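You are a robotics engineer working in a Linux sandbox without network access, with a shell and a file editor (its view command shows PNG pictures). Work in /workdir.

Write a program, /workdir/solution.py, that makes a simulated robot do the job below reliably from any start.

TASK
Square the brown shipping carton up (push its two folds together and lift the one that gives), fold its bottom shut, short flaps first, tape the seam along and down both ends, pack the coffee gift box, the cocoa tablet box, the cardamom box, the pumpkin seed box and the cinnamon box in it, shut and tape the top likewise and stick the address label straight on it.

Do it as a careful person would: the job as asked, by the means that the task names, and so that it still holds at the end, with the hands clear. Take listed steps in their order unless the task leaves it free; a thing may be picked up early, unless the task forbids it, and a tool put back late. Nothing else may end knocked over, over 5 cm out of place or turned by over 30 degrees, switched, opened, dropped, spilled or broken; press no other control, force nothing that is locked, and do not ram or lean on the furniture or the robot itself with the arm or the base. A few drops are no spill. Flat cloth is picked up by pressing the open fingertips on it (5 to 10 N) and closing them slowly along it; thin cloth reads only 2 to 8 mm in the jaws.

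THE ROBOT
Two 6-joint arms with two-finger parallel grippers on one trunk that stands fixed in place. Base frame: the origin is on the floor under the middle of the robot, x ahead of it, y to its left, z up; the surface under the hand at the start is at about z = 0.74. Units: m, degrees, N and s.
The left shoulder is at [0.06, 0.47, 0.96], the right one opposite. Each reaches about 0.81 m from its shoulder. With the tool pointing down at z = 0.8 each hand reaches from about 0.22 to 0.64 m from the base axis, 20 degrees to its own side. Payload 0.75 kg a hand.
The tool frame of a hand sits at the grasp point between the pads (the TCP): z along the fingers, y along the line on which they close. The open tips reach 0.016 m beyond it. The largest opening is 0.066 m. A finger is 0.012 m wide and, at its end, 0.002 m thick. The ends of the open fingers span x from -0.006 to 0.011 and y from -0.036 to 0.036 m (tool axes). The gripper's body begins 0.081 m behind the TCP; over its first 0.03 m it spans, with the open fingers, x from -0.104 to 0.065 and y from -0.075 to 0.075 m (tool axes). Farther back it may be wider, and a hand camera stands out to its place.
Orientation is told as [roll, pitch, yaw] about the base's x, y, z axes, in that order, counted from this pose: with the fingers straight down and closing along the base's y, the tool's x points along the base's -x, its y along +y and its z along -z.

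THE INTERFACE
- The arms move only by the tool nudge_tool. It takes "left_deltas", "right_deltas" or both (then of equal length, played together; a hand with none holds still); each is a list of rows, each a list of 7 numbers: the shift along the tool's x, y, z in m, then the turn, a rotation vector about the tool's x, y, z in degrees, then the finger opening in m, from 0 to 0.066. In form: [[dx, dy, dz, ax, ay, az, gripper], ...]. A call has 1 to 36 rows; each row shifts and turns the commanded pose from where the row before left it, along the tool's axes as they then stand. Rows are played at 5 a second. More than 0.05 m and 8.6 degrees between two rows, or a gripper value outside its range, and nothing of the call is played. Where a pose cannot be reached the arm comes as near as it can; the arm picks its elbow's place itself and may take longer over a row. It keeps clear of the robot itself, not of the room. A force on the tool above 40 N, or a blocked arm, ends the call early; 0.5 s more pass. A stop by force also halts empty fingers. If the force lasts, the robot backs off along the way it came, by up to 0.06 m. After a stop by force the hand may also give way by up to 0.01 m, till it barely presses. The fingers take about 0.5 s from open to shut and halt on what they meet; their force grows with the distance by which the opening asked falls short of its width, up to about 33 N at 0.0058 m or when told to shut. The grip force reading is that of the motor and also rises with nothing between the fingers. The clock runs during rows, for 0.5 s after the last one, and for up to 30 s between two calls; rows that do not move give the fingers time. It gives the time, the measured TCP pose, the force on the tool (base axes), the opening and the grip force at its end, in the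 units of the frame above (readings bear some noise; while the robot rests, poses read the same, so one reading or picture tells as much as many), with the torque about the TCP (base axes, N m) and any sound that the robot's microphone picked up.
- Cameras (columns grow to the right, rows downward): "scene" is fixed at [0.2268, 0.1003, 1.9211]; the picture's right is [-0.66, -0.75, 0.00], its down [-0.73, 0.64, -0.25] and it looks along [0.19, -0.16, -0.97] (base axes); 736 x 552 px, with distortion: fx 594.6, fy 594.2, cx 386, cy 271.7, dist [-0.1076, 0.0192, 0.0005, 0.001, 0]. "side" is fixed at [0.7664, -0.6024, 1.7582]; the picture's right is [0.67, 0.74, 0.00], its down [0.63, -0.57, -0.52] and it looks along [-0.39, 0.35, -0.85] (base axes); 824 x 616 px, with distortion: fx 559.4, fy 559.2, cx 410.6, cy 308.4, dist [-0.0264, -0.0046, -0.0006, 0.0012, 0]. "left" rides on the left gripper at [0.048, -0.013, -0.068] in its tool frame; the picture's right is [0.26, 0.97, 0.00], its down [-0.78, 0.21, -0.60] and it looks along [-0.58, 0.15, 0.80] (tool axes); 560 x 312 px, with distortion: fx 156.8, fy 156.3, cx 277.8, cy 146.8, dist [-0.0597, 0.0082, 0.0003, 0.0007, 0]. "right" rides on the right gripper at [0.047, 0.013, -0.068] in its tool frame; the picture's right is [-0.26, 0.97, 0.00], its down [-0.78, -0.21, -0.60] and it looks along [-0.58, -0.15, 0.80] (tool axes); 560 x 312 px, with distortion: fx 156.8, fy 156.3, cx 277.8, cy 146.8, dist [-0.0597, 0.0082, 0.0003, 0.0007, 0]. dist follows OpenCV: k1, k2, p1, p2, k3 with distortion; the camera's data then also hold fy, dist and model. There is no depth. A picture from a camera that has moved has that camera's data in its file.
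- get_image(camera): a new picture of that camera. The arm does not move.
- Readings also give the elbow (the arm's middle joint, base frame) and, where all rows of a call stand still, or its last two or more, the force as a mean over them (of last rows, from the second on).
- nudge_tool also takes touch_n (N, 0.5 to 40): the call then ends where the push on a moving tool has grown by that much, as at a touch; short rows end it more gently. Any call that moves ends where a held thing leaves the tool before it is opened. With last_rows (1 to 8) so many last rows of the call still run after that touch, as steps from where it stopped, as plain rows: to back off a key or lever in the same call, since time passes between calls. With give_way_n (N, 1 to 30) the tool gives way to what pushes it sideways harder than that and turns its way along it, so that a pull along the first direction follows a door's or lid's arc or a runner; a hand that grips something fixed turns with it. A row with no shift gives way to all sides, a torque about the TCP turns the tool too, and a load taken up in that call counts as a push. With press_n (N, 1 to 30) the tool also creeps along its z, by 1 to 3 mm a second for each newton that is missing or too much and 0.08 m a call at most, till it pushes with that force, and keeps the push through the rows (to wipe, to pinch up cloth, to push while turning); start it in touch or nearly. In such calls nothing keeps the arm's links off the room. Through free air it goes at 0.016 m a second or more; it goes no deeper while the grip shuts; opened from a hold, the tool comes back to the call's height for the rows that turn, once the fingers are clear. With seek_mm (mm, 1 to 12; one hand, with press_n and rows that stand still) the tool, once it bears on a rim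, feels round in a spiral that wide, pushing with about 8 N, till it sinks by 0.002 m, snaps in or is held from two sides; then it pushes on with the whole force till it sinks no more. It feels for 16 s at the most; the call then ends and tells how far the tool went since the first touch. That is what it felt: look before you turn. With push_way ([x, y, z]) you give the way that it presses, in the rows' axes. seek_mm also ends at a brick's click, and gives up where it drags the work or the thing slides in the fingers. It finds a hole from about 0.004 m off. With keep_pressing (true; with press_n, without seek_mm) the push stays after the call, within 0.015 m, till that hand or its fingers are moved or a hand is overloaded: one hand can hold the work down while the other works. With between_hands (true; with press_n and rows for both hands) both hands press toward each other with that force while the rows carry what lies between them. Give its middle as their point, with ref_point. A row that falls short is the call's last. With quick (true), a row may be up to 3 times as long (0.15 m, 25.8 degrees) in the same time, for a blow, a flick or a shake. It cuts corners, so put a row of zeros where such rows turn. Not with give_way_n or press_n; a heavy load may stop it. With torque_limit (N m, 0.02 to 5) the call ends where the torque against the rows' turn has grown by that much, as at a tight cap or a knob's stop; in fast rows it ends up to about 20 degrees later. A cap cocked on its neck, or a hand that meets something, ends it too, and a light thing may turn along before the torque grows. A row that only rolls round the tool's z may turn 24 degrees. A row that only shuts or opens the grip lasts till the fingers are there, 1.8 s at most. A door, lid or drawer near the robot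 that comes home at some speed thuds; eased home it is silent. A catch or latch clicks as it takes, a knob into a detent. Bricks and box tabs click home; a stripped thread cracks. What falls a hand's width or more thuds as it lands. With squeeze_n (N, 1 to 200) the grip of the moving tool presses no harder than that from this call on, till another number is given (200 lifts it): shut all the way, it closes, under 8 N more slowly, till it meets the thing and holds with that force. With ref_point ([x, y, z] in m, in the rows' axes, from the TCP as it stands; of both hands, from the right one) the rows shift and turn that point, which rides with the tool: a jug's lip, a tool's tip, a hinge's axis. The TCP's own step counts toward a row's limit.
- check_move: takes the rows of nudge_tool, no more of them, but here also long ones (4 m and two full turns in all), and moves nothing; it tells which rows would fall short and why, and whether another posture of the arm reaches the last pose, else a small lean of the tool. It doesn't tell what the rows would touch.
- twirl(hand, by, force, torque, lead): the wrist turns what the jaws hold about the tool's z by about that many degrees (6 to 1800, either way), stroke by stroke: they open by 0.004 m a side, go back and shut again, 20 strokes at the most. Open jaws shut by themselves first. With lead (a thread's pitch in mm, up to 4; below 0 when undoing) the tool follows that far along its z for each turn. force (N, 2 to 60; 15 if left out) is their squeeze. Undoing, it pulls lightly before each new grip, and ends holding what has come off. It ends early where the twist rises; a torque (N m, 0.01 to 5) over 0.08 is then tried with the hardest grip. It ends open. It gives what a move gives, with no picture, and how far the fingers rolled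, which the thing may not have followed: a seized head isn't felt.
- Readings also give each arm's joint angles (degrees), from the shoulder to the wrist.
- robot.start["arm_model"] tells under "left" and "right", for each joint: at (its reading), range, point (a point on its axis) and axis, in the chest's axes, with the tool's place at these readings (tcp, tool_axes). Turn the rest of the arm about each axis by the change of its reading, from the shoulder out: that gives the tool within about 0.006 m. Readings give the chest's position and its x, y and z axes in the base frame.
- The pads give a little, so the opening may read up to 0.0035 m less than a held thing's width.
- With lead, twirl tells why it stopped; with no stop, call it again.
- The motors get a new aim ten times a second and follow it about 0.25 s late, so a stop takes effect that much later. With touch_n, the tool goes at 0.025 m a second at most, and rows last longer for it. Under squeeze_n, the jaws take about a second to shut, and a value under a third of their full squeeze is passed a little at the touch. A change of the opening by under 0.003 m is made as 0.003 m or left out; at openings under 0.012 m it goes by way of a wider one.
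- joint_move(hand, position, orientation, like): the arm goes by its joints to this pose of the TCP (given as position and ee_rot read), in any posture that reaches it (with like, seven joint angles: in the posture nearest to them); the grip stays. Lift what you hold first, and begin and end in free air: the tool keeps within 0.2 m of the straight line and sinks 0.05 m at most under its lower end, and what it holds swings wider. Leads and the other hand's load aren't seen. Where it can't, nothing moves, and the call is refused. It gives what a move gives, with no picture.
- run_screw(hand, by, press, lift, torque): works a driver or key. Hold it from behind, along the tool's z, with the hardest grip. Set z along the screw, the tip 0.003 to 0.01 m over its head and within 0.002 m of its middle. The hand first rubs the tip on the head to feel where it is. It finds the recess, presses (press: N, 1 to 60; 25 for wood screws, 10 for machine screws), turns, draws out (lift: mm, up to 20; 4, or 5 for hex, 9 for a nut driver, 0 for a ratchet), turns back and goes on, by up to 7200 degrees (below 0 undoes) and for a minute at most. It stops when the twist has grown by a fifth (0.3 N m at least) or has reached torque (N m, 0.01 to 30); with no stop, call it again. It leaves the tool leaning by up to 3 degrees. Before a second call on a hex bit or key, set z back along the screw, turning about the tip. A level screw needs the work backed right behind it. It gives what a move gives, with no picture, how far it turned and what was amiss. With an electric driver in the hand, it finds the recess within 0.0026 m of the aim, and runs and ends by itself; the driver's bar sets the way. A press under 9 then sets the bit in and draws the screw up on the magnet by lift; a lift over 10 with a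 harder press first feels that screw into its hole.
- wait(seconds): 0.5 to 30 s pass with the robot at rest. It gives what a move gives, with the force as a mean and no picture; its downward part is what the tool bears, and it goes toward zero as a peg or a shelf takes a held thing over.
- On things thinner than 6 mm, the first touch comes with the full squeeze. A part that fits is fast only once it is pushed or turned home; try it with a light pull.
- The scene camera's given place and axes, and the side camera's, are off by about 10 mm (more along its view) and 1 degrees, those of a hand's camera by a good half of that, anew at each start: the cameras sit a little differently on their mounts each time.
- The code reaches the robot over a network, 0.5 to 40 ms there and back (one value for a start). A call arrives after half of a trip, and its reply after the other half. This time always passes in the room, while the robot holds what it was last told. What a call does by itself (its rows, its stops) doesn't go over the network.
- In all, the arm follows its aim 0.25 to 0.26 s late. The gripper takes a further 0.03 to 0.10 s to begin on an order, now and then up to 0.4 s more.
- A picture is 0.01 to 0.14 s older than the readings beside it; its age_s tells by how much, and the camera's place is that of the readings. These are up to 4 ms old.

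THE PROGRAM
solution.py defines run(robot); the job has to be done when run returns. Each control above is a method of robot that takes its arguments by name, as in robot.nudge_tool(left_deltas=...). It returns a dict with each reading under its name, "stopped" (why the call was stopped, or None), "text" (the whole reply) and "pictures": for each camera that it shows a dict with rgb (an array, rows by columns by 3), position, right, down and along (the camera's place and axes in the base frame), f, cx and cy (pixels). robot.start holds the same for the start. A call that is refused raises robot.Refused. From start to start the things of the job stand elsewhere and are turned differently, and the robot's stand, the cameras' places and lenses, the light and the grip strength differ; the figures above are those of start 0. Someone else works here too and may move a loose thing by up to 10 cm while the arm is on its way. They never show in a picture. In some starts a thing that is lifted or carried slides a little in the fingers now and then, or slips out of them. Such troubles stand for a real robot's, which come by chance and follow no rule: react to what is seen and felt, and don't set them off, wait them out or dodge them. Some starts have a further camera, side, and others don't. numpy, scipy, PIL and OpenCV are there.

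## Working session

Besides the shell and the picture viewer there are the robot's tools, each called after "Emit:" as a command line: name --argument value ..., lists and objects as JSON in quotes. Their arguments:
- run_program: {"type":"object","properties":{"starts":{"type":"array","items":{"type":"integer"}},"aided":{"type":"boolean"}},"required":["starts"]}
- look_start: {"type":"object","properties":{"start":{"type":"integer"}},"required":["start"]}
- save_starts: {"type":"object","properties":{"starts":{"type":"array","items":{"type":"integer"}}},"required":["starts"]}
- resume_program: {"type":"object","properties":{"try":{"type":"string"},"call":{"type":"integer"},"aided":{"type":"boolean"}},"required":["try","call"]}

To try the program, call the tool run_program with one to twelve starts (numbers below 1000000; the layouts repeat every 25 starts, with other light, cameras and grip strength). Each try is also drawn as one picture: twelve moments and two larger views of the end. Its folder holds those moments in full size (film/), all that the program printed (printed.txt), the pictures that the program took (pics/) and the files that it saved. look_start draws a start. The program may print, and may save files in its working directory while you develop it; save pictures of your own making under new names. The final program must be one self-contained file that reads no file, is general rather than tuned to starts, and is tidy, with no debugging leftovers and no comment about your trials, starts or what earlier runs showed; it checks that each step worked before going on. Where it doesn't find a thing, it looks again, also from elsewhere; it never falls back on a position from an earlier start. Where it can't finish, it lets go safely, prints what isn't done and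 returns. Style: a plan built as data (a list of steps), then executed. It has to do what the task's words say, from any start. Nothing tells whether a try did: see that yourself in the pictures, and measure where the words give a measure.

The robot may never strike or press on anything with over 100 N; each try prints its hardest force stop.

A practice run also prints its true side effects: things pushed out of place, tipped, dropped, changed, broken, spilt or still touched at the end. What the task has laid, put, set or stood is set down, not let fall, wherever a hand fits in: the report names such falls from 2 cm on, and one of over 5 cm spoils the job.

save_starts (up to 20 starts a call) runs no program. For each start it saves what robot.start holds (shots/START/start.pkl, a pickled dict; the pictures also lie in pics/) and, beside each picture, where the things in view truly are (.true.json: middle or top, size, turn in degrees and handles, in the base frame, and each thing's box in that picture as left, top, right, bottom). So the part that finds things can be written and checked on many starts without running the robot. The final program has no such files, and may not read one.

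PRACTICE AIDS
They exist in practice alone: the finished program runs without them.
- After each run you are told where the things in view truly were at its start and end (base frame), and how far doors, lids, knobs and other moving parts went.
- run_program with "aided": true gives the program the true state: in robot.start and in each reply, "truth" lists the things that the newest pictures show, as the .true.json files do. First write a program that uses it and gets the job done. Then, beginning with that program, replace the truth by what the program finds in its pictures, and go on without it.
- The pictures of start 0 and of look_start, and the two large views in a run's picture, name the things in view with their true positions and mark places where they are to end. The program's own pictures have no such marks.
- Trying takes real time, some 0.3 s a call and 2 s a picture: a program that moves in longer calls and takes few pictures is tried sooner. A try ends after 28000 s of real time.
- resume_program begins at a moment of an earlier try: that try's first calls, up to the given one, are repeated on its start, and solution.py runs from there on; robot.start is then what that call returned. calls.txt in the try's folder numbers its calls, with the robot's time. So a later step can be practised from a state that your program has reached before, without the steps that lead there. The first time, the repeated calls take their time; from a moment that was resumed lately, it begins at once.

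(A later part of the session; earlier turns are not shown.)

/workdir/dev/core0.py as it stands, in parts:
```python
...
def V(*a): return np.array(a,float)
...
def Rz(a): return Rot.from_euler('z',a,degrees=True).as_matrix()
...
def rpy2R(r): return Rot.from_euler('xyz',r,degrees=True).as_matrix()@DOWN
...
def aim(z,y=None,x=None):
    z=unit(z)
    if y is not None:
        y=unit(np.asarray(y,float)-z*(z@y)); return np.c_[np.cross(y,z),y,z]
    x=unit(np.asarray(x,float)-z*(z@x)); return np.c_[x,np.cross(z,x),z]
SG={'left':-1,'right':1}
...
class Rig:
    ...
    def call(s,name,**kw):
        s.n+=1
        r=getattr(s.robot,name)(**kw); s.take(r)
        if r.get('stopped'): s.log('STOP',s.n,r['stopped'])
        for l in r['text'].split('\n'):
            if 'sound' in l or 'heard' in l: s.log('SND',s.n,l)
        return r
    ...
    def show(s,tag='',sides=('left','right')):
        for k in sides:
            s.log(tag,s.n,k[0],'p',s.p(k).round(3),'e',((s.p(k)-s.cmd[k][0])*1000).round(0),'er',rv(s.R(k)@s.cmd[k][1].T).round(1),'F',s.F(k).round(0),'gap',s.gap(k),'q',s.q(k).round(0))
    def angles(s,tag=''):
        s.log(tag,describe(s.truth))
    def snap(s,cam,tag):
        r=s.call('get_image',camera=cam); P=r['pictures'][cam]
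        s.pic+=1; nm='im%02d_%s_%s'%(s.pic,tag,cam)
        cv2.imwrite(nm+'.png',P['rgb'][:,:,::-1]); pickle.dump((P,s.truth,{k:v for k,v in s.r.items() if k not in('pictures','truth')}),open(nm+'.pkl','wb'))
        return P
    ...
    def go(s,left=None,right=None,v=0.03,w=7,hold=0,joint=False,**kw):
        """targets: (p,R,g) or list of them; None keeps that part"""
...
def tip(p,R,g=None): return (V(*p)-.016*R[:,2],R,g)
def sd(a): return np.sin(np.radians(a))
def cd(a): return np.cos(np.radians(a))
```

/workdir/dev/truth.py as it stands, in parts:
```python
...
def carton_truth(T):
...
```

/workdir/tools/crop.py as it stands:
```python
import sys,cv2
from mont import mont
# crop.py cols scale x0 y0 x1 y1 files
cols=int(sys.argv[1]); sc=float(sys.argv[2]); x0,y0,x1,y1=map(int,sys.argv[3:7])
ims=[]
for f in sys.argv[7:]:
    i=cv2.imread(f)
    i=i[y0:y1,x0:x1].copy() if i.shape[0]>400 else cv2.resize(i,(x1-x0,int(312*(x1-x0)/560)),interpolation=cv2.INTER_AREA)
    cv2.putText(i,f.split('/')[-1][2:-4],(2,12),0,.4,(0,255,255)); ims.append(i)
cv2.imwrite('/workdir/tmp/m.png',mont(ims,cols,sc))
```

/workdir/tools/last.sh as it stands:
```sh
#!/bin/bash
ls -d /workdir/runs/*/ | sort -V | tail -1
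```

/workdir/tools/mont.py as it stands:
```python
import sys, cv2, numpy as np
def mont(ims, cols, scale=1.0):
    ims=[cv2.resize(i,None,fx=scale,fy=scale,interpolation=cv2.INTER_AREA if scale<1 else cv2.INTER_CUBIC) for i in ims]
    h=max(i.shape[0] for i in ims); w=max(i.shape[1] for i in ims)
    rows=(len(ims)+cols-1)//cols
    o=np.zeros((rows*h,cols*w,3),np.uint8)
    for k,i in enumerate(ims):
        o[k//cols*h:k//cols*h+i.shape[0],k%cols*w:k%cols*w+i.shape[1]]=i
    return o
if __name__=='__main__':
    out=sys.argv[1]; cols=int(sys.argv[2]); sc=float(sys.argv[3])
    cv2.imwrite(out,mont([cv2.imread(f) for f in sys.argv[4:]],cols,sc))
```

View /workdir/tmp/m.png

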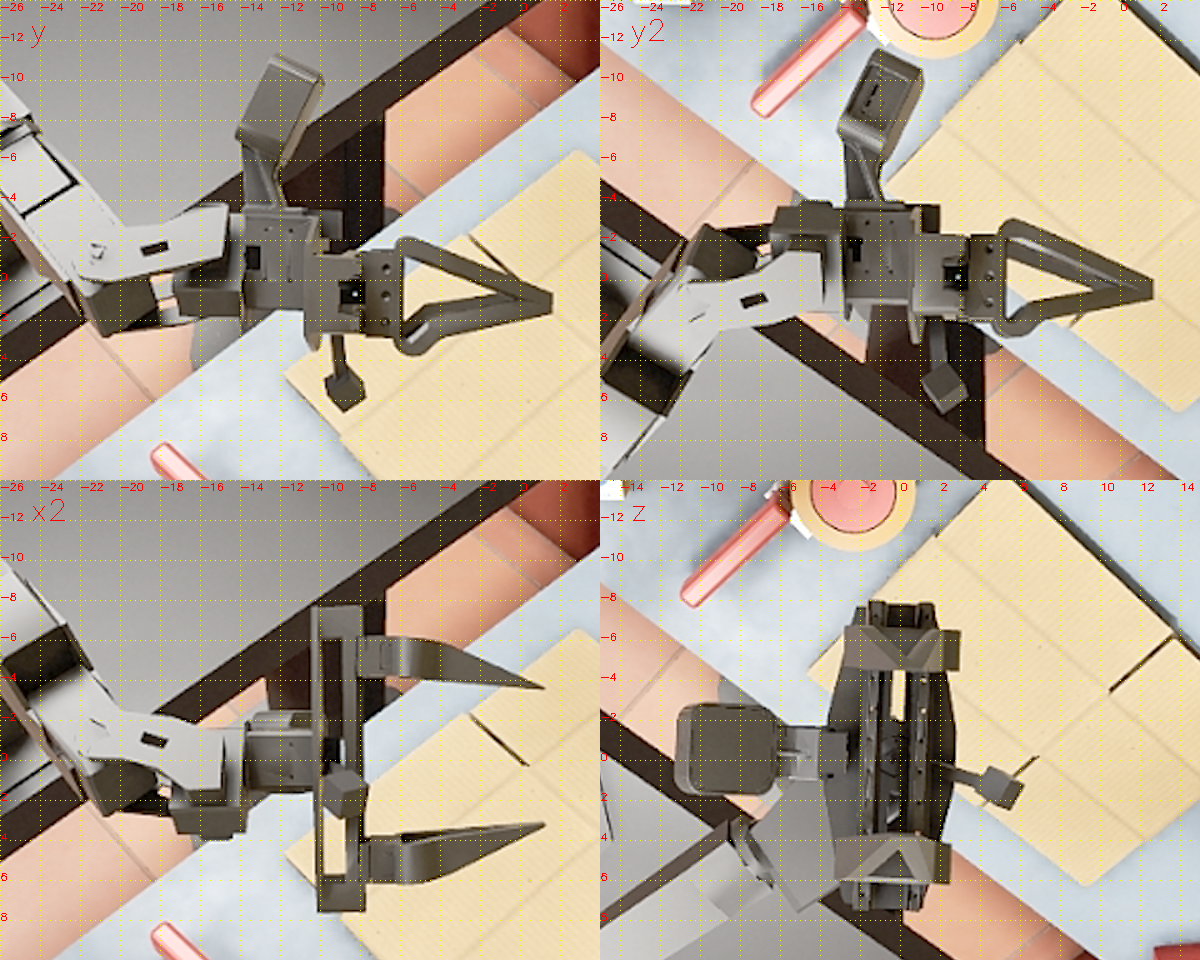

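```bash
cd /workdir; cat >> dev/core0.py <<'EOF'
def load(f):
    o=[]; f=open(f,'rb')
    try:
        while 1: o.append(pickle.load(f))
    except EOFError: return o
def resumed(robot,run,call):
    D=load('/workdir/runs/%s/data.pkl'%run); t=robot.start['time_s']
    cmd,r=[d for d in D if d[1]['time_s']<=t+.05][-1]
    g=Rig(robot,dict(cmd=cmd,n=call))
    if r['stopped']:
        for k in SG: g.cmd[k]=[V(*r[k+'_position']),rpy2R(r[k+'_ee_rot']),cmd[k][2]]
    with open('data.pkl','ab') as f: pickle.dump((g.cmd,r),f)
    return g
EOF
cat > solution.py <<'EOF'
import sys; sys.path.insert(0,'/workdir/dev')
from core0 import *
def run(robot):
    g=resumed(robot,'012_start8',13); g.snap('side','a')
    C=carton_truth(g.truth); c=C['t'].copy(); c[2]=0; M=Rz(np.degrees(np.arctan2(C['R'][1,0],C['R'][0,0])))
    RR=lambda l:M@aim([0,sd(l),-cd(l)],x=[0,-1,0]); op=.04
    p=g.cmd['left'][0]
    g.go(left=(p+V(0,.02,.01),None),v=.005); g.angles('left off')
    RL=M@aim([sd(45),0,-cd(45)],x=[0,0,-1])
    g.go(left=(p+V(0,.05,.15),None)); g.go(left=tip(c+M@V(-.17,.07,.86),RL,.066),joint=True)
    g.go(left=tip(c+M@V(-.16,.05,.77),RL)); g.go(left=[tip(c+M@V(-.115,.05,.765),RL),tip(c+M@V(-.115,.05,.735),RL)],v=.005,hold=1); g.angles('hold'); g.show()
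    def arc(a,r,l=0,dz=0): return tip(c+M@V(0,-.12-.17*cd(a)+r,.745+.17*sd(a)+dz),RR(l),op)
    for top in (70,90,100,110,120,130,140):
        g.go(right=[arc(a,-.003,25,-.018) for a in range(40,top+1,10)],v=.012,hold=2); g.angles('to%d'%top)
        if top==120: g.snap('side','e')
        g.go(right=[arc(a,-.003,25,-.018) for a in range(top-10,39,-10)],v=.012,hold=3); g.angles('back')
    g.call('wait',seconds=20); g.angles('20s')
    g.snap('side','e');g.snap('scene','e')
EOF
```

```text
(no output)
```

Emit:
resume_program --try "012_start8" --call 13 --aided true

```text
start 8: the program crashed; ended at 99 s after 19 calls; force stops 0; side effects: enc carton left bottom is still touched; picture: runs/015_start8/film.png
truly, at the start (base frame, m): coffee gift box middle [0.609, 0.448, 0.76], turned -27.0 degrees; brown shipping carton inside top [0.418, 0.056, 0.828], turned -90.0 degrees; cocoa tablet box middle [0.535, 0.278, 0.758], turned -173.0 degrees; cardamom box middle [0.383, 0.437, 0.755], turned 128.0 degrees; pumpkin seed box middle [0.417, -0.57, 0.756], turned -89.0 degrees; cinnamon box middle [0.648, -0.45, 0.754], turned -68.0 degrees; address label middle [0.647, 0.285, 0.815], turned -72.0 degrees; brown shipping carton left bottom flap middle [0.373, 0.091, 0.749], turned to 0.0 degrees (shut 90.0, open 0.0); brown shipping carton left wall middle [0.463, 0.091, 0.749], turned to 2.0 degrees (shut 90.0, open 0.0); brown shipping carton front bottom flap middle [0.369, 0.056, 0.742], turned to 0.0 degrees (shut 90.0, open 0.0); brown shipping carton back bottom flap middle [0.368, -0.114, 0.752], turned to 0.0 degrees (shut 90.0, open 0.0); brown shipping carton right bottom flap middle [0.372, -0.149, 0.745], turned to -0.0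 degrees (shut 90.0, open 0.0); brown shipping carton left top flap middle [0.553, 0.091, 0.749], turned to 0.0 degrees (shut 90.0, open 0.0); brown shipping carton back wall middle [0.462, -0.114, 0.752], turned to 178.0 degrees (shut 90.0, open 0.0); brown shipping carton right wall middle [0.462, -0.149, 0.745], turned to 2.0 degrees (shut 90.0, open 0.0); brown shipping carton front top flap middle [0.557, 0.055, 0.742], turned to 0.0 degrees (shut 90.0, open 0.0)
truly, at the end (base frame, m): coffee gift box middle [0.609, 0.448, 0.76], turned -27.0 degrees; brown shipping carton inside top [0.42, 0.088, 0.828], turned -88.0 degrees; cocoa tablet box middle [0.535, 0.278, 0.758], turned -173.0 degrees; cardamom box middle [0.383, 0.437, 0.755], turned 128.0 degrees; pumpkin seed box middle [0.417, -0.57, 0.756], turned -89.0 degrees; cinnamon box middle [0.648, -0.45, 0.754], turned -68.0 degrees; address label middle [0.647, 0.285, 0.815], turned -72.0 degrees; brown shipping carton left bottom flap middle [0.374, 0.122, 0.748], turned to 0.4 degrees (shut 90.0, open 0.0); brown shipping carton front bottom flap middle [0.371, 0.086, 0.742], turned to -0.0 degrees (shut 90.0, open 0.0); brown shipping carton left wall middle [0.464, 0.125, 0.749], turned to 2.0 degrees (shut 90.0, open 0.0); brown shipping carton right wall middle [0.472, -0.116, 0.745], turned to 2.0 degrees (shut 90.0, open 0.0); brown shipping carton back wall middle [0.47, -0.08, 0.752], turned to 178.0 degrees (shut 90.0, open 0.0); red tape gun middle [0.502, -0.321, 0.769], turned 5.0 degrees; brown shipping carton right bottom flap middle [0.382, -0.118, 0.745], turned to 0.7 degrees (shut 90.0, open 0.0); brown shipping carton right top flap middle [0.562, -0.112, 0.745], turned to 0.3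 degrees (shut 90.0, open 0.0); brown shipping carton back bottom flap middle [0.377, -0.083, 0.752], turned to -0.4 degrees (shut 90.0, open 0.0)
truly, parts that move: brown shipping carton left bottom flap turns from 90 (shut) to 0 (open) degrees: 0 at the start, 0 to 0.5 on the way, 0.4 at the end; brown shipping carton left wall turns from 90 (shut) to 0 (open) degrees: 2 at the start, 2 to 40.9 on the way, 2 at the end; brown shipping carton front bottom flap turns from 90 (shut) to 0 (open) degrees: 0 at the start, -0.1 to 0.1 on the way, -0 at the end; brown shipping carton back bottom flap turns from 90 (shut) to 0 (open) degrees: 0 at the start, -0.5 to 0 on the way, -0.4 at the end; brown shipping carton right bottom flap turns from 90 (shut) to 0 (open) degrees: -0 at the start, -0 to 0.9 on the way, 0.7 at the end; brown shipping carton left top flap turns from 90 (shut) to 0 (open) degrees: 0 at the start, 0 to 0.2 on the way, 0.2 at the end; brown shipping carton back wall turns from 90 (shut) to 0 (open) degrees: 178 at the start, 139.1 to 178 on the way, 178 at the end; brown shipping carton right wall turns from 90 (shut) to 0 (open) degrees: 2 at the start, 2 to 40.9 on the way, 2 at the end
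Traceback (most recent call last):
  File "solution.py", line 14, in run
    g.go(right=[arc(a,-.003,25,-.018) for a in range(40,top+1,10)],v=.012,hold=2); g.angles('to%d'%top)
    ~~~~^^^^^^^^^^^^^^^^^^^^^^^^^^^^^^^^^^^^^^^^^^^^^^^^^^^^^^^^^^^^^^^^^^^^^^^^^
  File "/workdir/dev/core0.py", line 118, in go
    if not ok(q,0): raise RuntimeError('unreach %s %s %s'%(k,paths[k][-1][0],q))
                    ^^^^^^^^^^^^^^^^^^^^^^^^^^^^^^^^^^^^^^^^^^^^^^^^^^^^^^^^^^^^
RuntimeError: unreach right [0.4669 0.0608 0.8508] None
```

```bash
cd $(/workdir/tools/last.sh); pwd; sed "s/top=.*long/long/" log.txt | cut -c1-130; python3 /workdir/tools/crop.py 4 .75 200 50 680 500 im*.png
```

```text
/workdir/runs/015_start8
left off th=39.2 c=[0.464 0.003 0.8  ] long=[-0.01  1.   -0.01] bb=0 lb=0 rb=-0 ft=0 lt=0 rt=-0
hold th=2.0 c=[0.466 0.007 0.747] long=[-0.03  1.    0.  ] rb=1
 19 l p [0.348 0.102 0.773] e [ 8. -7. 26.] er [-2.  -2.2  0.4] F [-10.  15.  28.] gap 0.0653 q [ 69.  38. 110. -79.  44. 136.]
 19 r p [ 0.46  -0.18   0.868] e [ -1.  -1. -10.] er [-0.2  1.3 -0.3] F [ 2.  1. -2.] gap 0.04 q [ 36.  34.  77.   1.  70. -54.]
to70 th=2.0 c=[0.466 0.006 0.747] long=[-0.03  1.    0.  ] rb=1
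back th=2.0 c=[0.467 0.006 0.747] long=[-0.03  1.    0.  ] rb=1
to90 th=2.0 c=[0.467 0.006 0.747] long=[-0.03  1.    0.  ] rb=1
back th=2.0 c=[0.467 0.005 0.747] long=[-0.03  1.    0.  ] rb=1
to100 th=2.0 c=[0.467 0.005 0.747] long=[-0.03  1.    0.  ] rb=1
back th=2.0 c=[0.468 0.005 0.747] long=[-0.03  1.    0.  ] rb=1
to110 th=2.0 c=[0.468 0.005 0.747] long=[-0.03  1.    0.  ] 
back th=2.0 c=[0.468 0.005 0.747] long=[-0.03  1.    0.  ] rb=1
to120 th=2.0 c=[0.468 0.005 0.747] long=[-0.03  1.    0.  ] 
back th=2.0 c=[0.468 0.005 0.747] long=[-0.03  1.    0.  ] rb=1
to130 th=2.0 c=[0.468 0.005 0.747] long=[-0.03  1.    0.  ] 
back th=2.0 c=[0.468 0.005 0.747] long=[-0.03  1.    0.  ] rb=1
```

View /workdir/tmp/m.png

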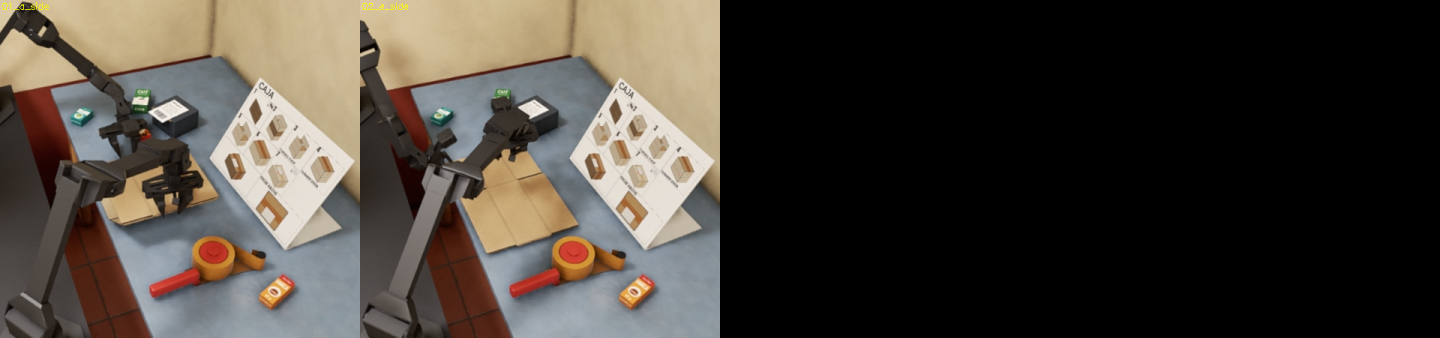

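```bash
cd /workdir; ls; ls runs dev tools; cat dev/core0.py; cat dev/truth.py
```

```text
dev
pics
runs
shots
solution.py
start0
tmp
tools
dev:
__pycache__
core0.py
truth.py

runs:
003_start0
004_start0
005_start0
006_start0
007_start0
008_start0
009_start0
010_start0
011_start8
012_start8
013_start0
014_start0
015_start8

tools:
crop.py
fitk.py
fitk2.py
handview.py
last.sh
mont.py
ortho.py
"""exploration helpers"""
import numpy as np, cv2, pickle, os, json
from scipy.spatial.transform import Rotation as Rot
from truth import *
np.set_printoptions(precision=4,suppress=True,linewidth=200)
def V(*a): return np.array(a,float)
def unit(v): v=np.asarray(v,float); return v/np.linalg.norm(v)
def Rx(a): return Rot.from_euler('x',a,degrees=True).as_matrix()
def Ry(a): return Rot.from_euler('y',a,degrees=True).as_matrix()
def Rz(a): return Rot.from_euler('z',a,degrees=True).as_matrix()
DOWN=np.diag([-1.,1,-1])
def rpy2R(r): return Rot.from_euler('xyz',r,degrees=True).as_matrix()@DOWN
def R2rpy(R): return Rot.from_matrix(R@DOWN.T).as_euler('xyz',degrees=True)
def rv(R): return Rot.from_matrix(R).as_rotvec(degrees=True)
def vr(v): return Rot.from_rotvec(v,degrees=True).as_matrix()
def aim(z,y=None,x=None):
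    z=unit(z)
    if y is not None:
        y=unit(np.asarray(y,float)-z*(z@y)); return np.c_[np.cross(y,z),y,z]
    x=unit(np.asarray(x,float)-z*(z@x)); return np.c_[x,np.cross(z,x),z]
SG={'left':-1,'right':1}
SH={'left':V(.06,.47,.96),'right':V(.06,-.47,.96)}
LO=V(-175,-104,2,-175,-105,-175); HI=V(175,70,178,175,126,175)
def fk(side,q):
    s=SG[side]; A=Rz(s*q[0]); F=A@Ry(q[1]+q[2]); R=F@Rz(s*q[3])@Ry(q[4])@Rz(s*q[5])
    e=SH[side]+A@Ry(q[1])@V(.06,0,.3); w=e+.3*F[:,2]
    return w+.1997*R[:,2],R
def wrap(a): return (a+180)%360-180
def ik(side,p,R,near=None):
    s=SG[side]; w=p-.1997*R[:,2]-SH[side]
    h=np.degrees(np.arctan2(w[1],w[0])); r=np.hypot(w[0],w[1]); d=np.linalg.norm(w)
    a=np.hypot(.06,.3); c=(d*d-a*a-.09)/(2*a*.3)
    if abs(c)>1: return None
    e=np.degrees(np.arccos(c)); u=np.degrees(np.arctan2(r,w[2])-np.arctan2(.3*np.sin(np.radians(e)),a+.3*c))
    q2=u-11.31; q3=e+11.31
    M=(Rz(h)@Ry(q2+q3)).T@R
    b=np.degrees(np.arccos(np.clip(M[2,2],-1,1))); q4=np.degrees(np.arctan2(M[1,2],M[0,2])); q6=np.degrees(np.arctan2(M[2,1],-M[2,0]))
    S=[V(s*h,q2,q3,s*q4,b,s*q6),V(s*h,q2,q3,wrap(s*q4+180),-b,wrap(s*q6+180))]
    if near is None: near=V(0,0,0,0,90,0)
    return min(S,key=lambda q:np.abs(q-near)[3:].sum())
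def ok(q,m=2): return q is not None and (q>LO+m).all() and (q<HI-m).all()
class Rig:
    def __init__(s,robot,state=None):
        s.robot=robot; s.n=0; s.pic=0; s.logf=open('log.txt','a'); s.r=None; s.truth={}
        s.take(robot.start)
        if state: s.cmd=state['cmd']; s.n=state['n']; s.mem=state.get('mem',{})
        else:
            s.cmd={k:[s.p(k),s.R(k),0.066] for k in SG}; s.mem={}
    def take(s,r):
        if 'left_position' in r: s.r=r
        if 'truth' in r:
            s.truth={t['name'].replace('brown shipping ',''):t for t in r['truth']}
    def log(s,*a): print(*a,file=s.logf,flush=True)
    def p(s,k): return V(*s.r[k+'_position'])
    def R(s,k): return rpy2R(s.r[k+'_ee_rot'])
    def q(s,k): return np.delete(V(*s.r[k+'_joint angles']),2)
    def F(s,k): return V(*s.r[k+'_contact_force'])
    def gap(s,k): return s.r[k+'_finger_gap']
    def call(s,name,**kw):
        s.n+=1
        r=getattr(s.robot,name)(**kw); s.take(r)
        if r.get('stopped'): s.log('STOP',s.n,r['stopped'])
        for l in r['text'].split('\n'):
            if 'sound' in l or 'heard' in l: s.log('SND',s.n,l)
        return r
    def mark(s,name):
        pickle.dump({'cmd':s.cmd,'n':s.n,'mem':s.mem},open('state_%s.pkl'%name,'wb')); s.log('MARK',name,'call',s.n)
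    def show(s,tag='',sides=('left','right')):
        for k in sides:
            s.log(tag,s.n,k[0],'p',s.p(k).round(3),'e',((s.p(k)-s.cmd[k][0])*1000).round(0),'er',rv(s.R(k)@s.cmd[k][1].T).round(1),'F',s.F(k).round(0),'gap',s.gap(k),'q',s.q(k).round(0))
    def angles(s,tag=''):
        s.log(tag,describe(s.truth))
    def snap(s,cam,tag):
        r=s.call('get_image',camera=cam); P=r['pictures'][cam]
        s.pic+=1; nm='im%02d_%s_%s'%(s.pic,tag,cam)
        cv2.imwrite(nm+'.png',P['rgb'][:,:,::-1]); pickle.dump((P,s.truth,{k:v for k,v in s.r.items() if k not in('pictures','truth')}),open(nm+'.pkl','wb'))
        return P
    def rows(s,k,path):
        out=[]; p,R,g=s.cmd[k]
        for P,Q,G in path:
            out.append([*(R.T@(P-p)),*rv(R.T@Q),float(np.clip(G,0,0.066))]); p,R=P,Q
        return [[float(x) for x in r] for r in out]
    def play(s,paths,**kw):
        n=len(next(iter(paths.values())))
        for i in range(0,n,36):
            a={k+'_deltas':s.rows(k,v[i:i+36]) for k,v in paths.items()}
            r=s.call('nudge_tool',**a,**kw)
            for k,v in paths.items(): s.cmd[k]=list(v[i:i+36][-1])
            with open('data.pkl','ab') as f: pickle.dump(({k:list(v) for k,v in s.cmd.items()},{k:v for k,v in r.items() if k not in('truth','pictures')}),f)
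            if r['stopped']:
                for k in paths: s.cmd[k]=[s.p(k),s.R(k),s.cmd[k][2]]
                return r
        return r
    def go(s,left=None,right=None,v=0.03,w=7,hold=0,joint=False,**kw):
        """targets: (p,R,g) or list of them; None keeps that part"""
        T={k:(t if isinstance(t,list) else [t]) for k,t in(('left',left),('right',right)) if t is not None}
        paths={k:[] for k in T}; cur={k:list(s.cmd[k]) for k in T}; qq={k:s.q(k) for k in T}
        for j in range(max(len(t) for t in T.values())):
            seg={}
            for k,t in T.items():
                a=cur[k]; b=list(t[min(j,len(t)-1)])+[None]*3
                b=[a[i] if b[i] is None else b[i] for i in range(3)]; seg[k]=(a,b); cur[k]=b
            n=max(max(int(np.ceil(np.linalg.norm(b[0]-a[0])/v)),int(np.ceil(np.linalg.norm(rv(a[1].T@b[1]))/w)),1) for a,b in seg.values())
            if joint:
                Q={}
                for k,(a,b) in seg.items():
                    qa=ik(k,a[0],a[1],qq[k]); qb=ik(k,b[0],b[1]); 
                    if not ok(qb): raise RuntimeError('unreach %s %s %s'%(k,b[0],qb))
                    Q[k]=(qa,qb); qq[k]=qb
                    P=[fk(k,qa+(qb-qa)*u) for u in np.linspace(0,1,21)]
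                    n=max(n,int(20*max(max(np.linalg.norm(x[0]-y[0])/v,np.linalg.norm(rv(x[1].T@y[1]))/w) for x,y in zip(P,P[1:])))+1)
            for k,(a,b) in seg.items():
                for u in np.arange(1,n+1)/n:
                    if joint: paths[k].append((*fk(k,Q[k][0]+(Q[k][1]-Q[k][0])*u),b[2]))
                    else:
                        paths[k].append((a[0]+(b[0]-a[0])*u,a[1]@vr(rv(a[1].T@b[1])*u),b[2]))
                        q=ik(k,*paths[k][-1][:2],qq[k])
                        if not ok(q,0): raise RuntimeError('unreach %s %s %s'%(k,paths[k][-1][0],q))
                        qq[k]=q
        for k in paths: paths[k]+=[paths[k][-1]]*hold
        return s.play(paths,**kw)
def settle(g,n=2,**T):
    for i in range(n):
        g.go(**{k:(g.cmd[k][0]+(t[0]-g.p(k)),vr(rv(t[1]@g.R(k).T))@g.cmd[k][1],None) for k,t in T.items()},hold=1)
def project(P,X):
    X=np.atleast_2d(X); M=np.array([P['right'],P['down'],P['along']]); c=(X-P['position'])@M.T
    x,y=c[:,0]/c[:,2],c[:,1]/c[:,2]; k1,k2,p1,p2,k3=P['dist']; r2=x*x+y*y; f=1+k1*r2+k2*r2*r2+k3*r2**3
    return np.c_[P['f']*(x*f+2*p1*x*y+p2*(r2+2*x*x))+P['cx'],P['fy']*(y*f+p1*(r2+2*y*y)+2*p2*x*y)+P['cy']]
def rays(P,uv):
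    K=np.array([[P['f'],0,P['cx']],[0,P['fy'],P['cy']],[0,0,1]])
    n=cv2.undistortPointsIter(np.asarray(uv,float).reshape(-1,1,2),K,np.asarray(P['dist'],float),None,None,(3,50,1e-9)).reshape(-1,2)
    return np.c_[n,np.ones(len(n))]@np.array([P['right'],P['down'],P['along']])
def onz(P,uv,z):
    d=rays(P,uv); return P['position']+d*((z-P['position'][2])/d[:,2])[:,None]
def campose(side,c,target,up=(0,0,1),roll=0):
    """tool pose that puts the hand camera at c looking at target"""
    s=SG[side]; C=np.c_[unit([-.26*s,.97,0]),unit([-.78,-.21*s,-.6]),unit([-.58,-.15*s,.8])]
    u,_,vt=np.linalg.svd(C); C=u@vt
    a=unit(V(*target)-V(*c)); d=unit(V(*up)-a*(a@V(*up))); W=np.c_[np.cross(d,a),d,a]@Rz(roll)
    R=W@C.T; return V(*c)-R@V(.047,.013*s,-.068),R
def tip(p,R,g=None): return (V(*p)-.016*R[:,2],R,g)
def sd(a): return np.sin(np.radians(a))
def cd(a): return np.cos(np.radians(a))
def load(f):
    o=[]; f=open(f,'rb')
    try:
        while 1: o.append(pickle.load(f))
    except EOFError: return o
def resumed(robot,run,call):
    D=load('/workdir/runs/%s/data.pkl'%run); t=robot.start['time_s']
    cmd,r=[d for d in D if d[1]['time_s']<=t+.05][-1]
    g=Rig(robot,dict(cmd=cmd,n=call))
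    if r['stopped']:
        for k in SG: g.cmd[k]=[V(*r[k+'_position']),rpy2R(r[k+'_ee_rot']),cmd[k][2]]
    with open('data.pkl','ab') as f: pickle.dump((g.cmd,r),f)
    return g
"""development only: the carton's full pose from the aided truth"""
import numpy as np
from scipy.spatial.transform import Rotation as Rot
from scipy.optimize import least_squares
def carton_truth(T):
    T={k.replace('brown shipping ',''):v for k,v in T.items()}
    th=None
    for n in('right wall','left wall','back wall'):
        if 'carton '+n in T: th=T['carton '+n]['now']; th=180-th if n=='back wall' else th; break
    def model(th):
        t=np.radians(th); d=np.array([0,-np.cos(t),np.sin(t)]); nr=np.array([0,-np.sin(t),-np.cos(t)]); z0=.0015; h=.0018
        A=np.array([0,-.12,z0]); B=np.array([0,.12,z0]); C=A+.17*d; D=B+.17*d; X=np.array([1.,0,0]); Y=np.array([0,1.,0])
        W={'front':(np.zeros(3),.051,Y),'back':((C+D)/2+[0,0,h],.051,-Y),'right':(A+.085*d+h*nr,.047,-d),'left':(B+.085*d-h*nr,.047,d)}
        P=[];Q=[]
        def add(a,b): P.append(a);Q.append(b)
        def addv(a,b): VP.append(a);VQ.append(b)
        VP=[];VQ=[]
        if 'carton' in T: add(np.zeros(3),T['carton']['centre'])
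        if 'carton inside' in T: add(np.array([-.045,0,.0865]),T['carton inside']['top'])
        for n,(c,x,ax) in W.items():
            t=T.get('carton %s wall'%n)
            if t: add(c,t['centre']); add({'right':A,'back':C,'left':D}[n],t['pivot']); addv(-X,t['axis'])
            for e,s in(('bottom',-1),('top',1)):
                t=T.get('carton %s %s flap'%(n,e))
                if t: add(c+s*x*X,t['pivot']); addv(-s*ax,t['axis'])
        return map(np.array,(P,Q,VP,VQ))
    def fit(th):
        P,Q,VP,VQ=model(th)
        if len(P)<2 or len(VP)<1: return None
        R=Rot.align_vectors(np.r_[Q-Q.mean(0),VQ*.1],np.r_[P-P.mean(0),VP*.1])[0].as_matrix(); t=Q.mean(0)-R@P.mean(0)
        return np.abs(P@R.T+t-Q).mean()+.1*np.abs(VP@R.T-VQ).mean(),R,t,th
    F=[f for f in map(fit,[th] if th is not None else np.arange(2,178,1.)) if f]
    if not F: return None
    e,R,t,th=min(F,key=lambda f:f[0])
    fl={''.join(w[0] for w in n.split()[1:3]):v['now'] for n,v in T.items() if n.endswith('flap')}
    c=t+R@np.array([0,-.085*np.cos(np.radians(th)),.0015+.085*np.sin(np.radians(th))])
    return dict(R=R,t=t,c=c,th=th,fl=fl,err=e)
def describe(T):
    C=carton_truth(T); s=''
    if C:
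        R=C['R']; s='th=%.1f c=%s top=%s long=%s '%(C['th'],C['c'].round(3),R[:,0].round(2),R[:,1].round(2))+' '.join('%s=%.0f'%(k,v) for k,v in sorted(C['fl'].items(),key=lambda kv:kv[0][::-1]) if abs(v)>.5 or C['th']>20)
    return s
```

```bash
cd /workdir; cat solution.py; cat tools/last.sh tools/mont.py tools/crop.py tools/ortho.py
```

```text
import sys; sys.path.insert(0,'/workdir/dev')
from core0 import *
def run(robot):
    g=resumed(robot,'012_start8',13); g.snap('side','a')
    C=carton_truth(g.truth); c=C['t'].copy(); c[2]=0; M=Rz(np.degrees(np.arctan2(C['R'][1,0],C['R'][0,0])))
    RR=lambda l:M@aim([0,sd(l),-cd(l)],x=[0,-1,0]); op=.04
    p=g.cmd['left'][0]
    g.go(left=(p+V(0,.02,.01),None),v=.005); g.angles('left off')
    RL=M@aim([sd(45),0,-cd(45)],x=[0,0,-1])
    g.go(left=(p+V(0,.05,.15),None)); g.go(left=tip(c+M@V(-.17,.07,.86),RL,.066),joint=True)
    g.go(left=tip(c+M@V(-.16,.05,.77),RL)); g.go(left=[tip(c+M@V(-.115,.05,.765),RL),tip(c+M@V(-.115,.05,.735),RL)],v=.005,hold=1); g.angles('hold'); g.show()
    def arc(a,r,l=0,dz=0): return tip(c+M@V(0,-.12-.17*cd(a)+r,.745+.17*sd(a)+dz),RR(l),op)
    for top in (70,90,100,110,120,130,140):
        g.go(right=[arc(a,-.003,25,-.018) for a in range(40,top+1,10)],v=.012,hold=2); g.angles('to%d'%top)
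        if top==120: g.snap('side','e')
        g.go(right=[arc(a,-.003,25,-.018) for a in range(top-10,39,-10)],v=.012,hold=3); g.angles('back')
    g.call('wait',seconds=20); g.angles('20s')
    g.snap('side','e');g.snap('scene','e')
#!/bin/bash
ls -d /workdir/runs/*/ | sort -V | tail -1
import sys, cv2, numpy as np
def mont(ims, cols, scale=1.0):
    ims=[cv2.resize(i,None,fx=scale,fy=scale,interpolation=cv2.INTER_AREA if scale<1 else cv2.INTER_CUBIC) for i in ims]
    h=max(i.shape[0] for i in ims); w=max(i.shape[1] for i in ims)
    rows=(len(ims)+cols-1)//cols
    o=np.zeros((rows*h,cols*w,3),np.uint8)
    for k,i in enumerate(ims):
        o[k//cols*h:k//cols*h+i.shape[0],k%cols*w:k%cols*w+i.shape[1]]=i
    return o
if __name__=='__main__':
    out=sys.argv[1]; cols=int(sys.argv[2]); sc=float(sys.argv[3])
    cv2.imwrite(out,mont([cv2.imread(f) for f in sys.argv[4:]],cols,sc))
import sys,cv2
from mont import mont
# crop.py cols scale x0 y0 x1 y1 files
cols=int(sys.argv[1]); sc=float(sys.argv[2]); x0,y0,x1,y1=map(int,sys.argv[3:7])
ims=[]
for f in sys.argv[7:]:
    i=cv2.imread(f)
    i=i[y0:y1,x0:x1].copy() if i.shape[0]>400 else cv2.resize(i,(x1-x0,int(312*(x1-x0)/560)),interpolation=cv2.INTER_AREA)
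    cv2.putText(i,f.split('/')[-1][2:-4],(2,12),0,.4,(0,255,255)); ims.append(i)
cv2.imwrite('/workdir/tmp/m.png',mont(ims,cols,sc))
import sys; sys.path.insert(0,'/workdir/dev')
from core0 import *
def ortho(P,x0,x1,y0,y1,z,res,grid=None):
    xs=np.arange(x1,x0,-res); ys=np.arange(y1,y0,-res)
    X,Y=np.meshgrid(xs,ys,indexing='ij'); uv=project(P,np.c_[X.ravel(),Y.ravel(),np.full(X.size,z)]).reshape(*X.shape,2).astype(np.float32)
    im=cv2.remap(np.ascontiguousarray(P['rgb'][:,:,::-1]),uv[...,0],uv[...,1],cv2.INTER_CUBIC)
    if grid:
        for x in np.arange(np.ceil(x0/grid)*grid,x1,grid):
            r=int((x1-x)/res); im[r,::4]=(255,255,255); cv2.putText(im,'%.2f'%x,(0,r),0,.4,(0,255,255))
        for y in np.arange(np.ceil(y0/grid)*grid,y1,grid):
            c=int((y1-y)/res); im[::4,min(c,im.shape[1]-1)]=(255,255,255); cv2.putText(im,'%.2f'%y,(c,10),0,.4,(0,255,255))
    return im
```

View /workdir/start0/pics/000_scene.png

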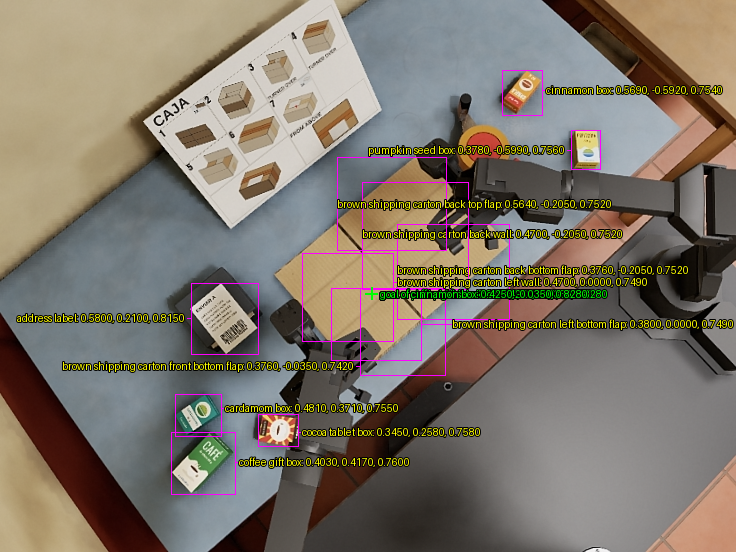

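View /workdir/start0/pics/000_side.png

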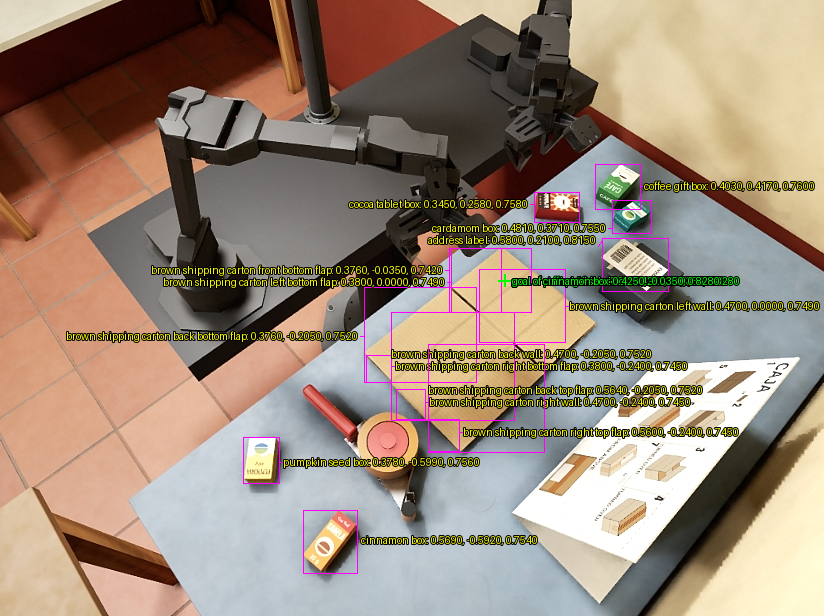

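```bash
cd /workdir; ls shots/0 shots/0/pics; python3 -c "
import json
for t in json.load(open('shots/0/pics/000_scene.true.json')): print(t)
" | cut -c1-400; cat runs/015_start8/log.txt; cat runs/015_start8/printed.txt | head -30; ls runs/015_start8
```

```text
shots/0:
pics
start.pkl

shots/0/pics:
000_left.json
000_left.png
000_left.true.json
000_right.json
000_right.png
000_right.true.json
000_scene.json
000_scene.png
000_scene.true.json
000_side.json
000_side.png
000_side.true.json
time_s
things
left off th=39.2 c=[0.464 0.003 0.8  ] top=[ 1.    0.01 -0.01] long=[-0.01  1.   -0.01] bb=0 lb=0 rb=-0 ft=0 lt=0 rt=-0
hold th=2.0 c=[0.466 0.007 0.747] top=[1.   0.03 0.  ] long=[-0.03  1.    0.  ] rb=1
 19 l p [0.348 0.102 0.773] e [ 8. -7. 26.] er [-2.  -2.2  0.4] F [-10.  15.  28.] gap 0.0653 q [ 69.  38. 110. -79.  44. 136.]
 19 r p [ 0.46  -0.18   0.868] e [ -1.  -1. -10.] er [-0.2  1.3 -0.3] F [ 2.  1. -2.] gap 0.04 q [ 36.  34.  77.   1.  70. -54.]
to70 th=2.0 c=[0.466 0.006 0.747] top=[1.   0.03 0.  ] long=[-0.03  1.    0.  ] rb=1
back th=2.0 c=[0.467 0.006 0.747] top=[1.   0.03 0.  ] long=[-0.03  1.    0.  ] rb=1
to90 th=2.0 c=[0.467 0.006 0.747] top=[1.   0.03 0.  ] long=[-0.03  1.    0.  ] rb=1
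back th=2.0 c=[0.467 0.005 0.747] top=[ 1.    0.03 -0.  ] long=[-0.03  1.    0.  ] rb=1
to100 th=2.0 c=[0.467 0.005 0.747] top=[1.   0.03 0.  ] long=[-0.03  1.    0.  ] rb=1
back th=2.0 c=[0.468 0.005 0.747] top=[1.   0.03 0.  ] long=[-0.03  1.    0.  ] rb=1
to110 th=2.0 c=[0.468 0.005 0.747] top=[1.   0.03 0.  ] long=[-0.03  1.    0.  ] 
back th=2.0 c=[0.468 0.005 0.747] top=[1.   0.03 0.  ] long=[-0.03  1.    0.  ] rb=1
to120 th=2.0 c=[0.468 0.005 0.747] top=[1.   0.03 0.  ] long=[-0.03  1.    0.  ] 
back th=2.0 c=[0.468 0.005 0.747] top=[1.   0.03 0.  ] long=[-0.03  1.    0.  ] rb=1
to130 th=2.0 c=[0.468 0.005 0.747] top=[1.   0.03 0.  ] long=[-0.03  1.    0.  ] 
back th=2.0 c=[0.468 0.005 0.747] top=[1.   0.03 0.  ] long=[-0.03  1.    0.  ] rb=1
Traceback (most recent call last):
  File "solution.py", line 14, in run
    g.go(right=[arc(a,-.003,25,-.018) for a in range(40,top+1,10)],v=.012,hold=2); g.angles('to%d'%top)
    ~~~~^^^^^^^^^^^^^^^^^^^^^^^^^^^^^^^^^^^^^^^^^^^^^^^^^^^^^^^^^^^^^^^^^^^^^^^^^
  File "/workdir/dev/core0.py", line 118, in go
    if not ok(q,0): raise RuntimeError('unreach %s %s %s'%(k,paths[k][-1][0],q))
                    ^^^^^^^^^^^^^^^^^^^^^^^^^^^^^^^^^^^^^^^^^^^^^^^^^^^^^^^^^^^^
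RuntimeError: unreach right [0.4669 0.0608 0.8508] None
calls.txt
data.pkl
film
film.png
im01_a_side.pkl
im01_a_side.png
im02_e_side.pkl
im02_e_side.png
log.txt
pics
printed.txt
solution.py
```

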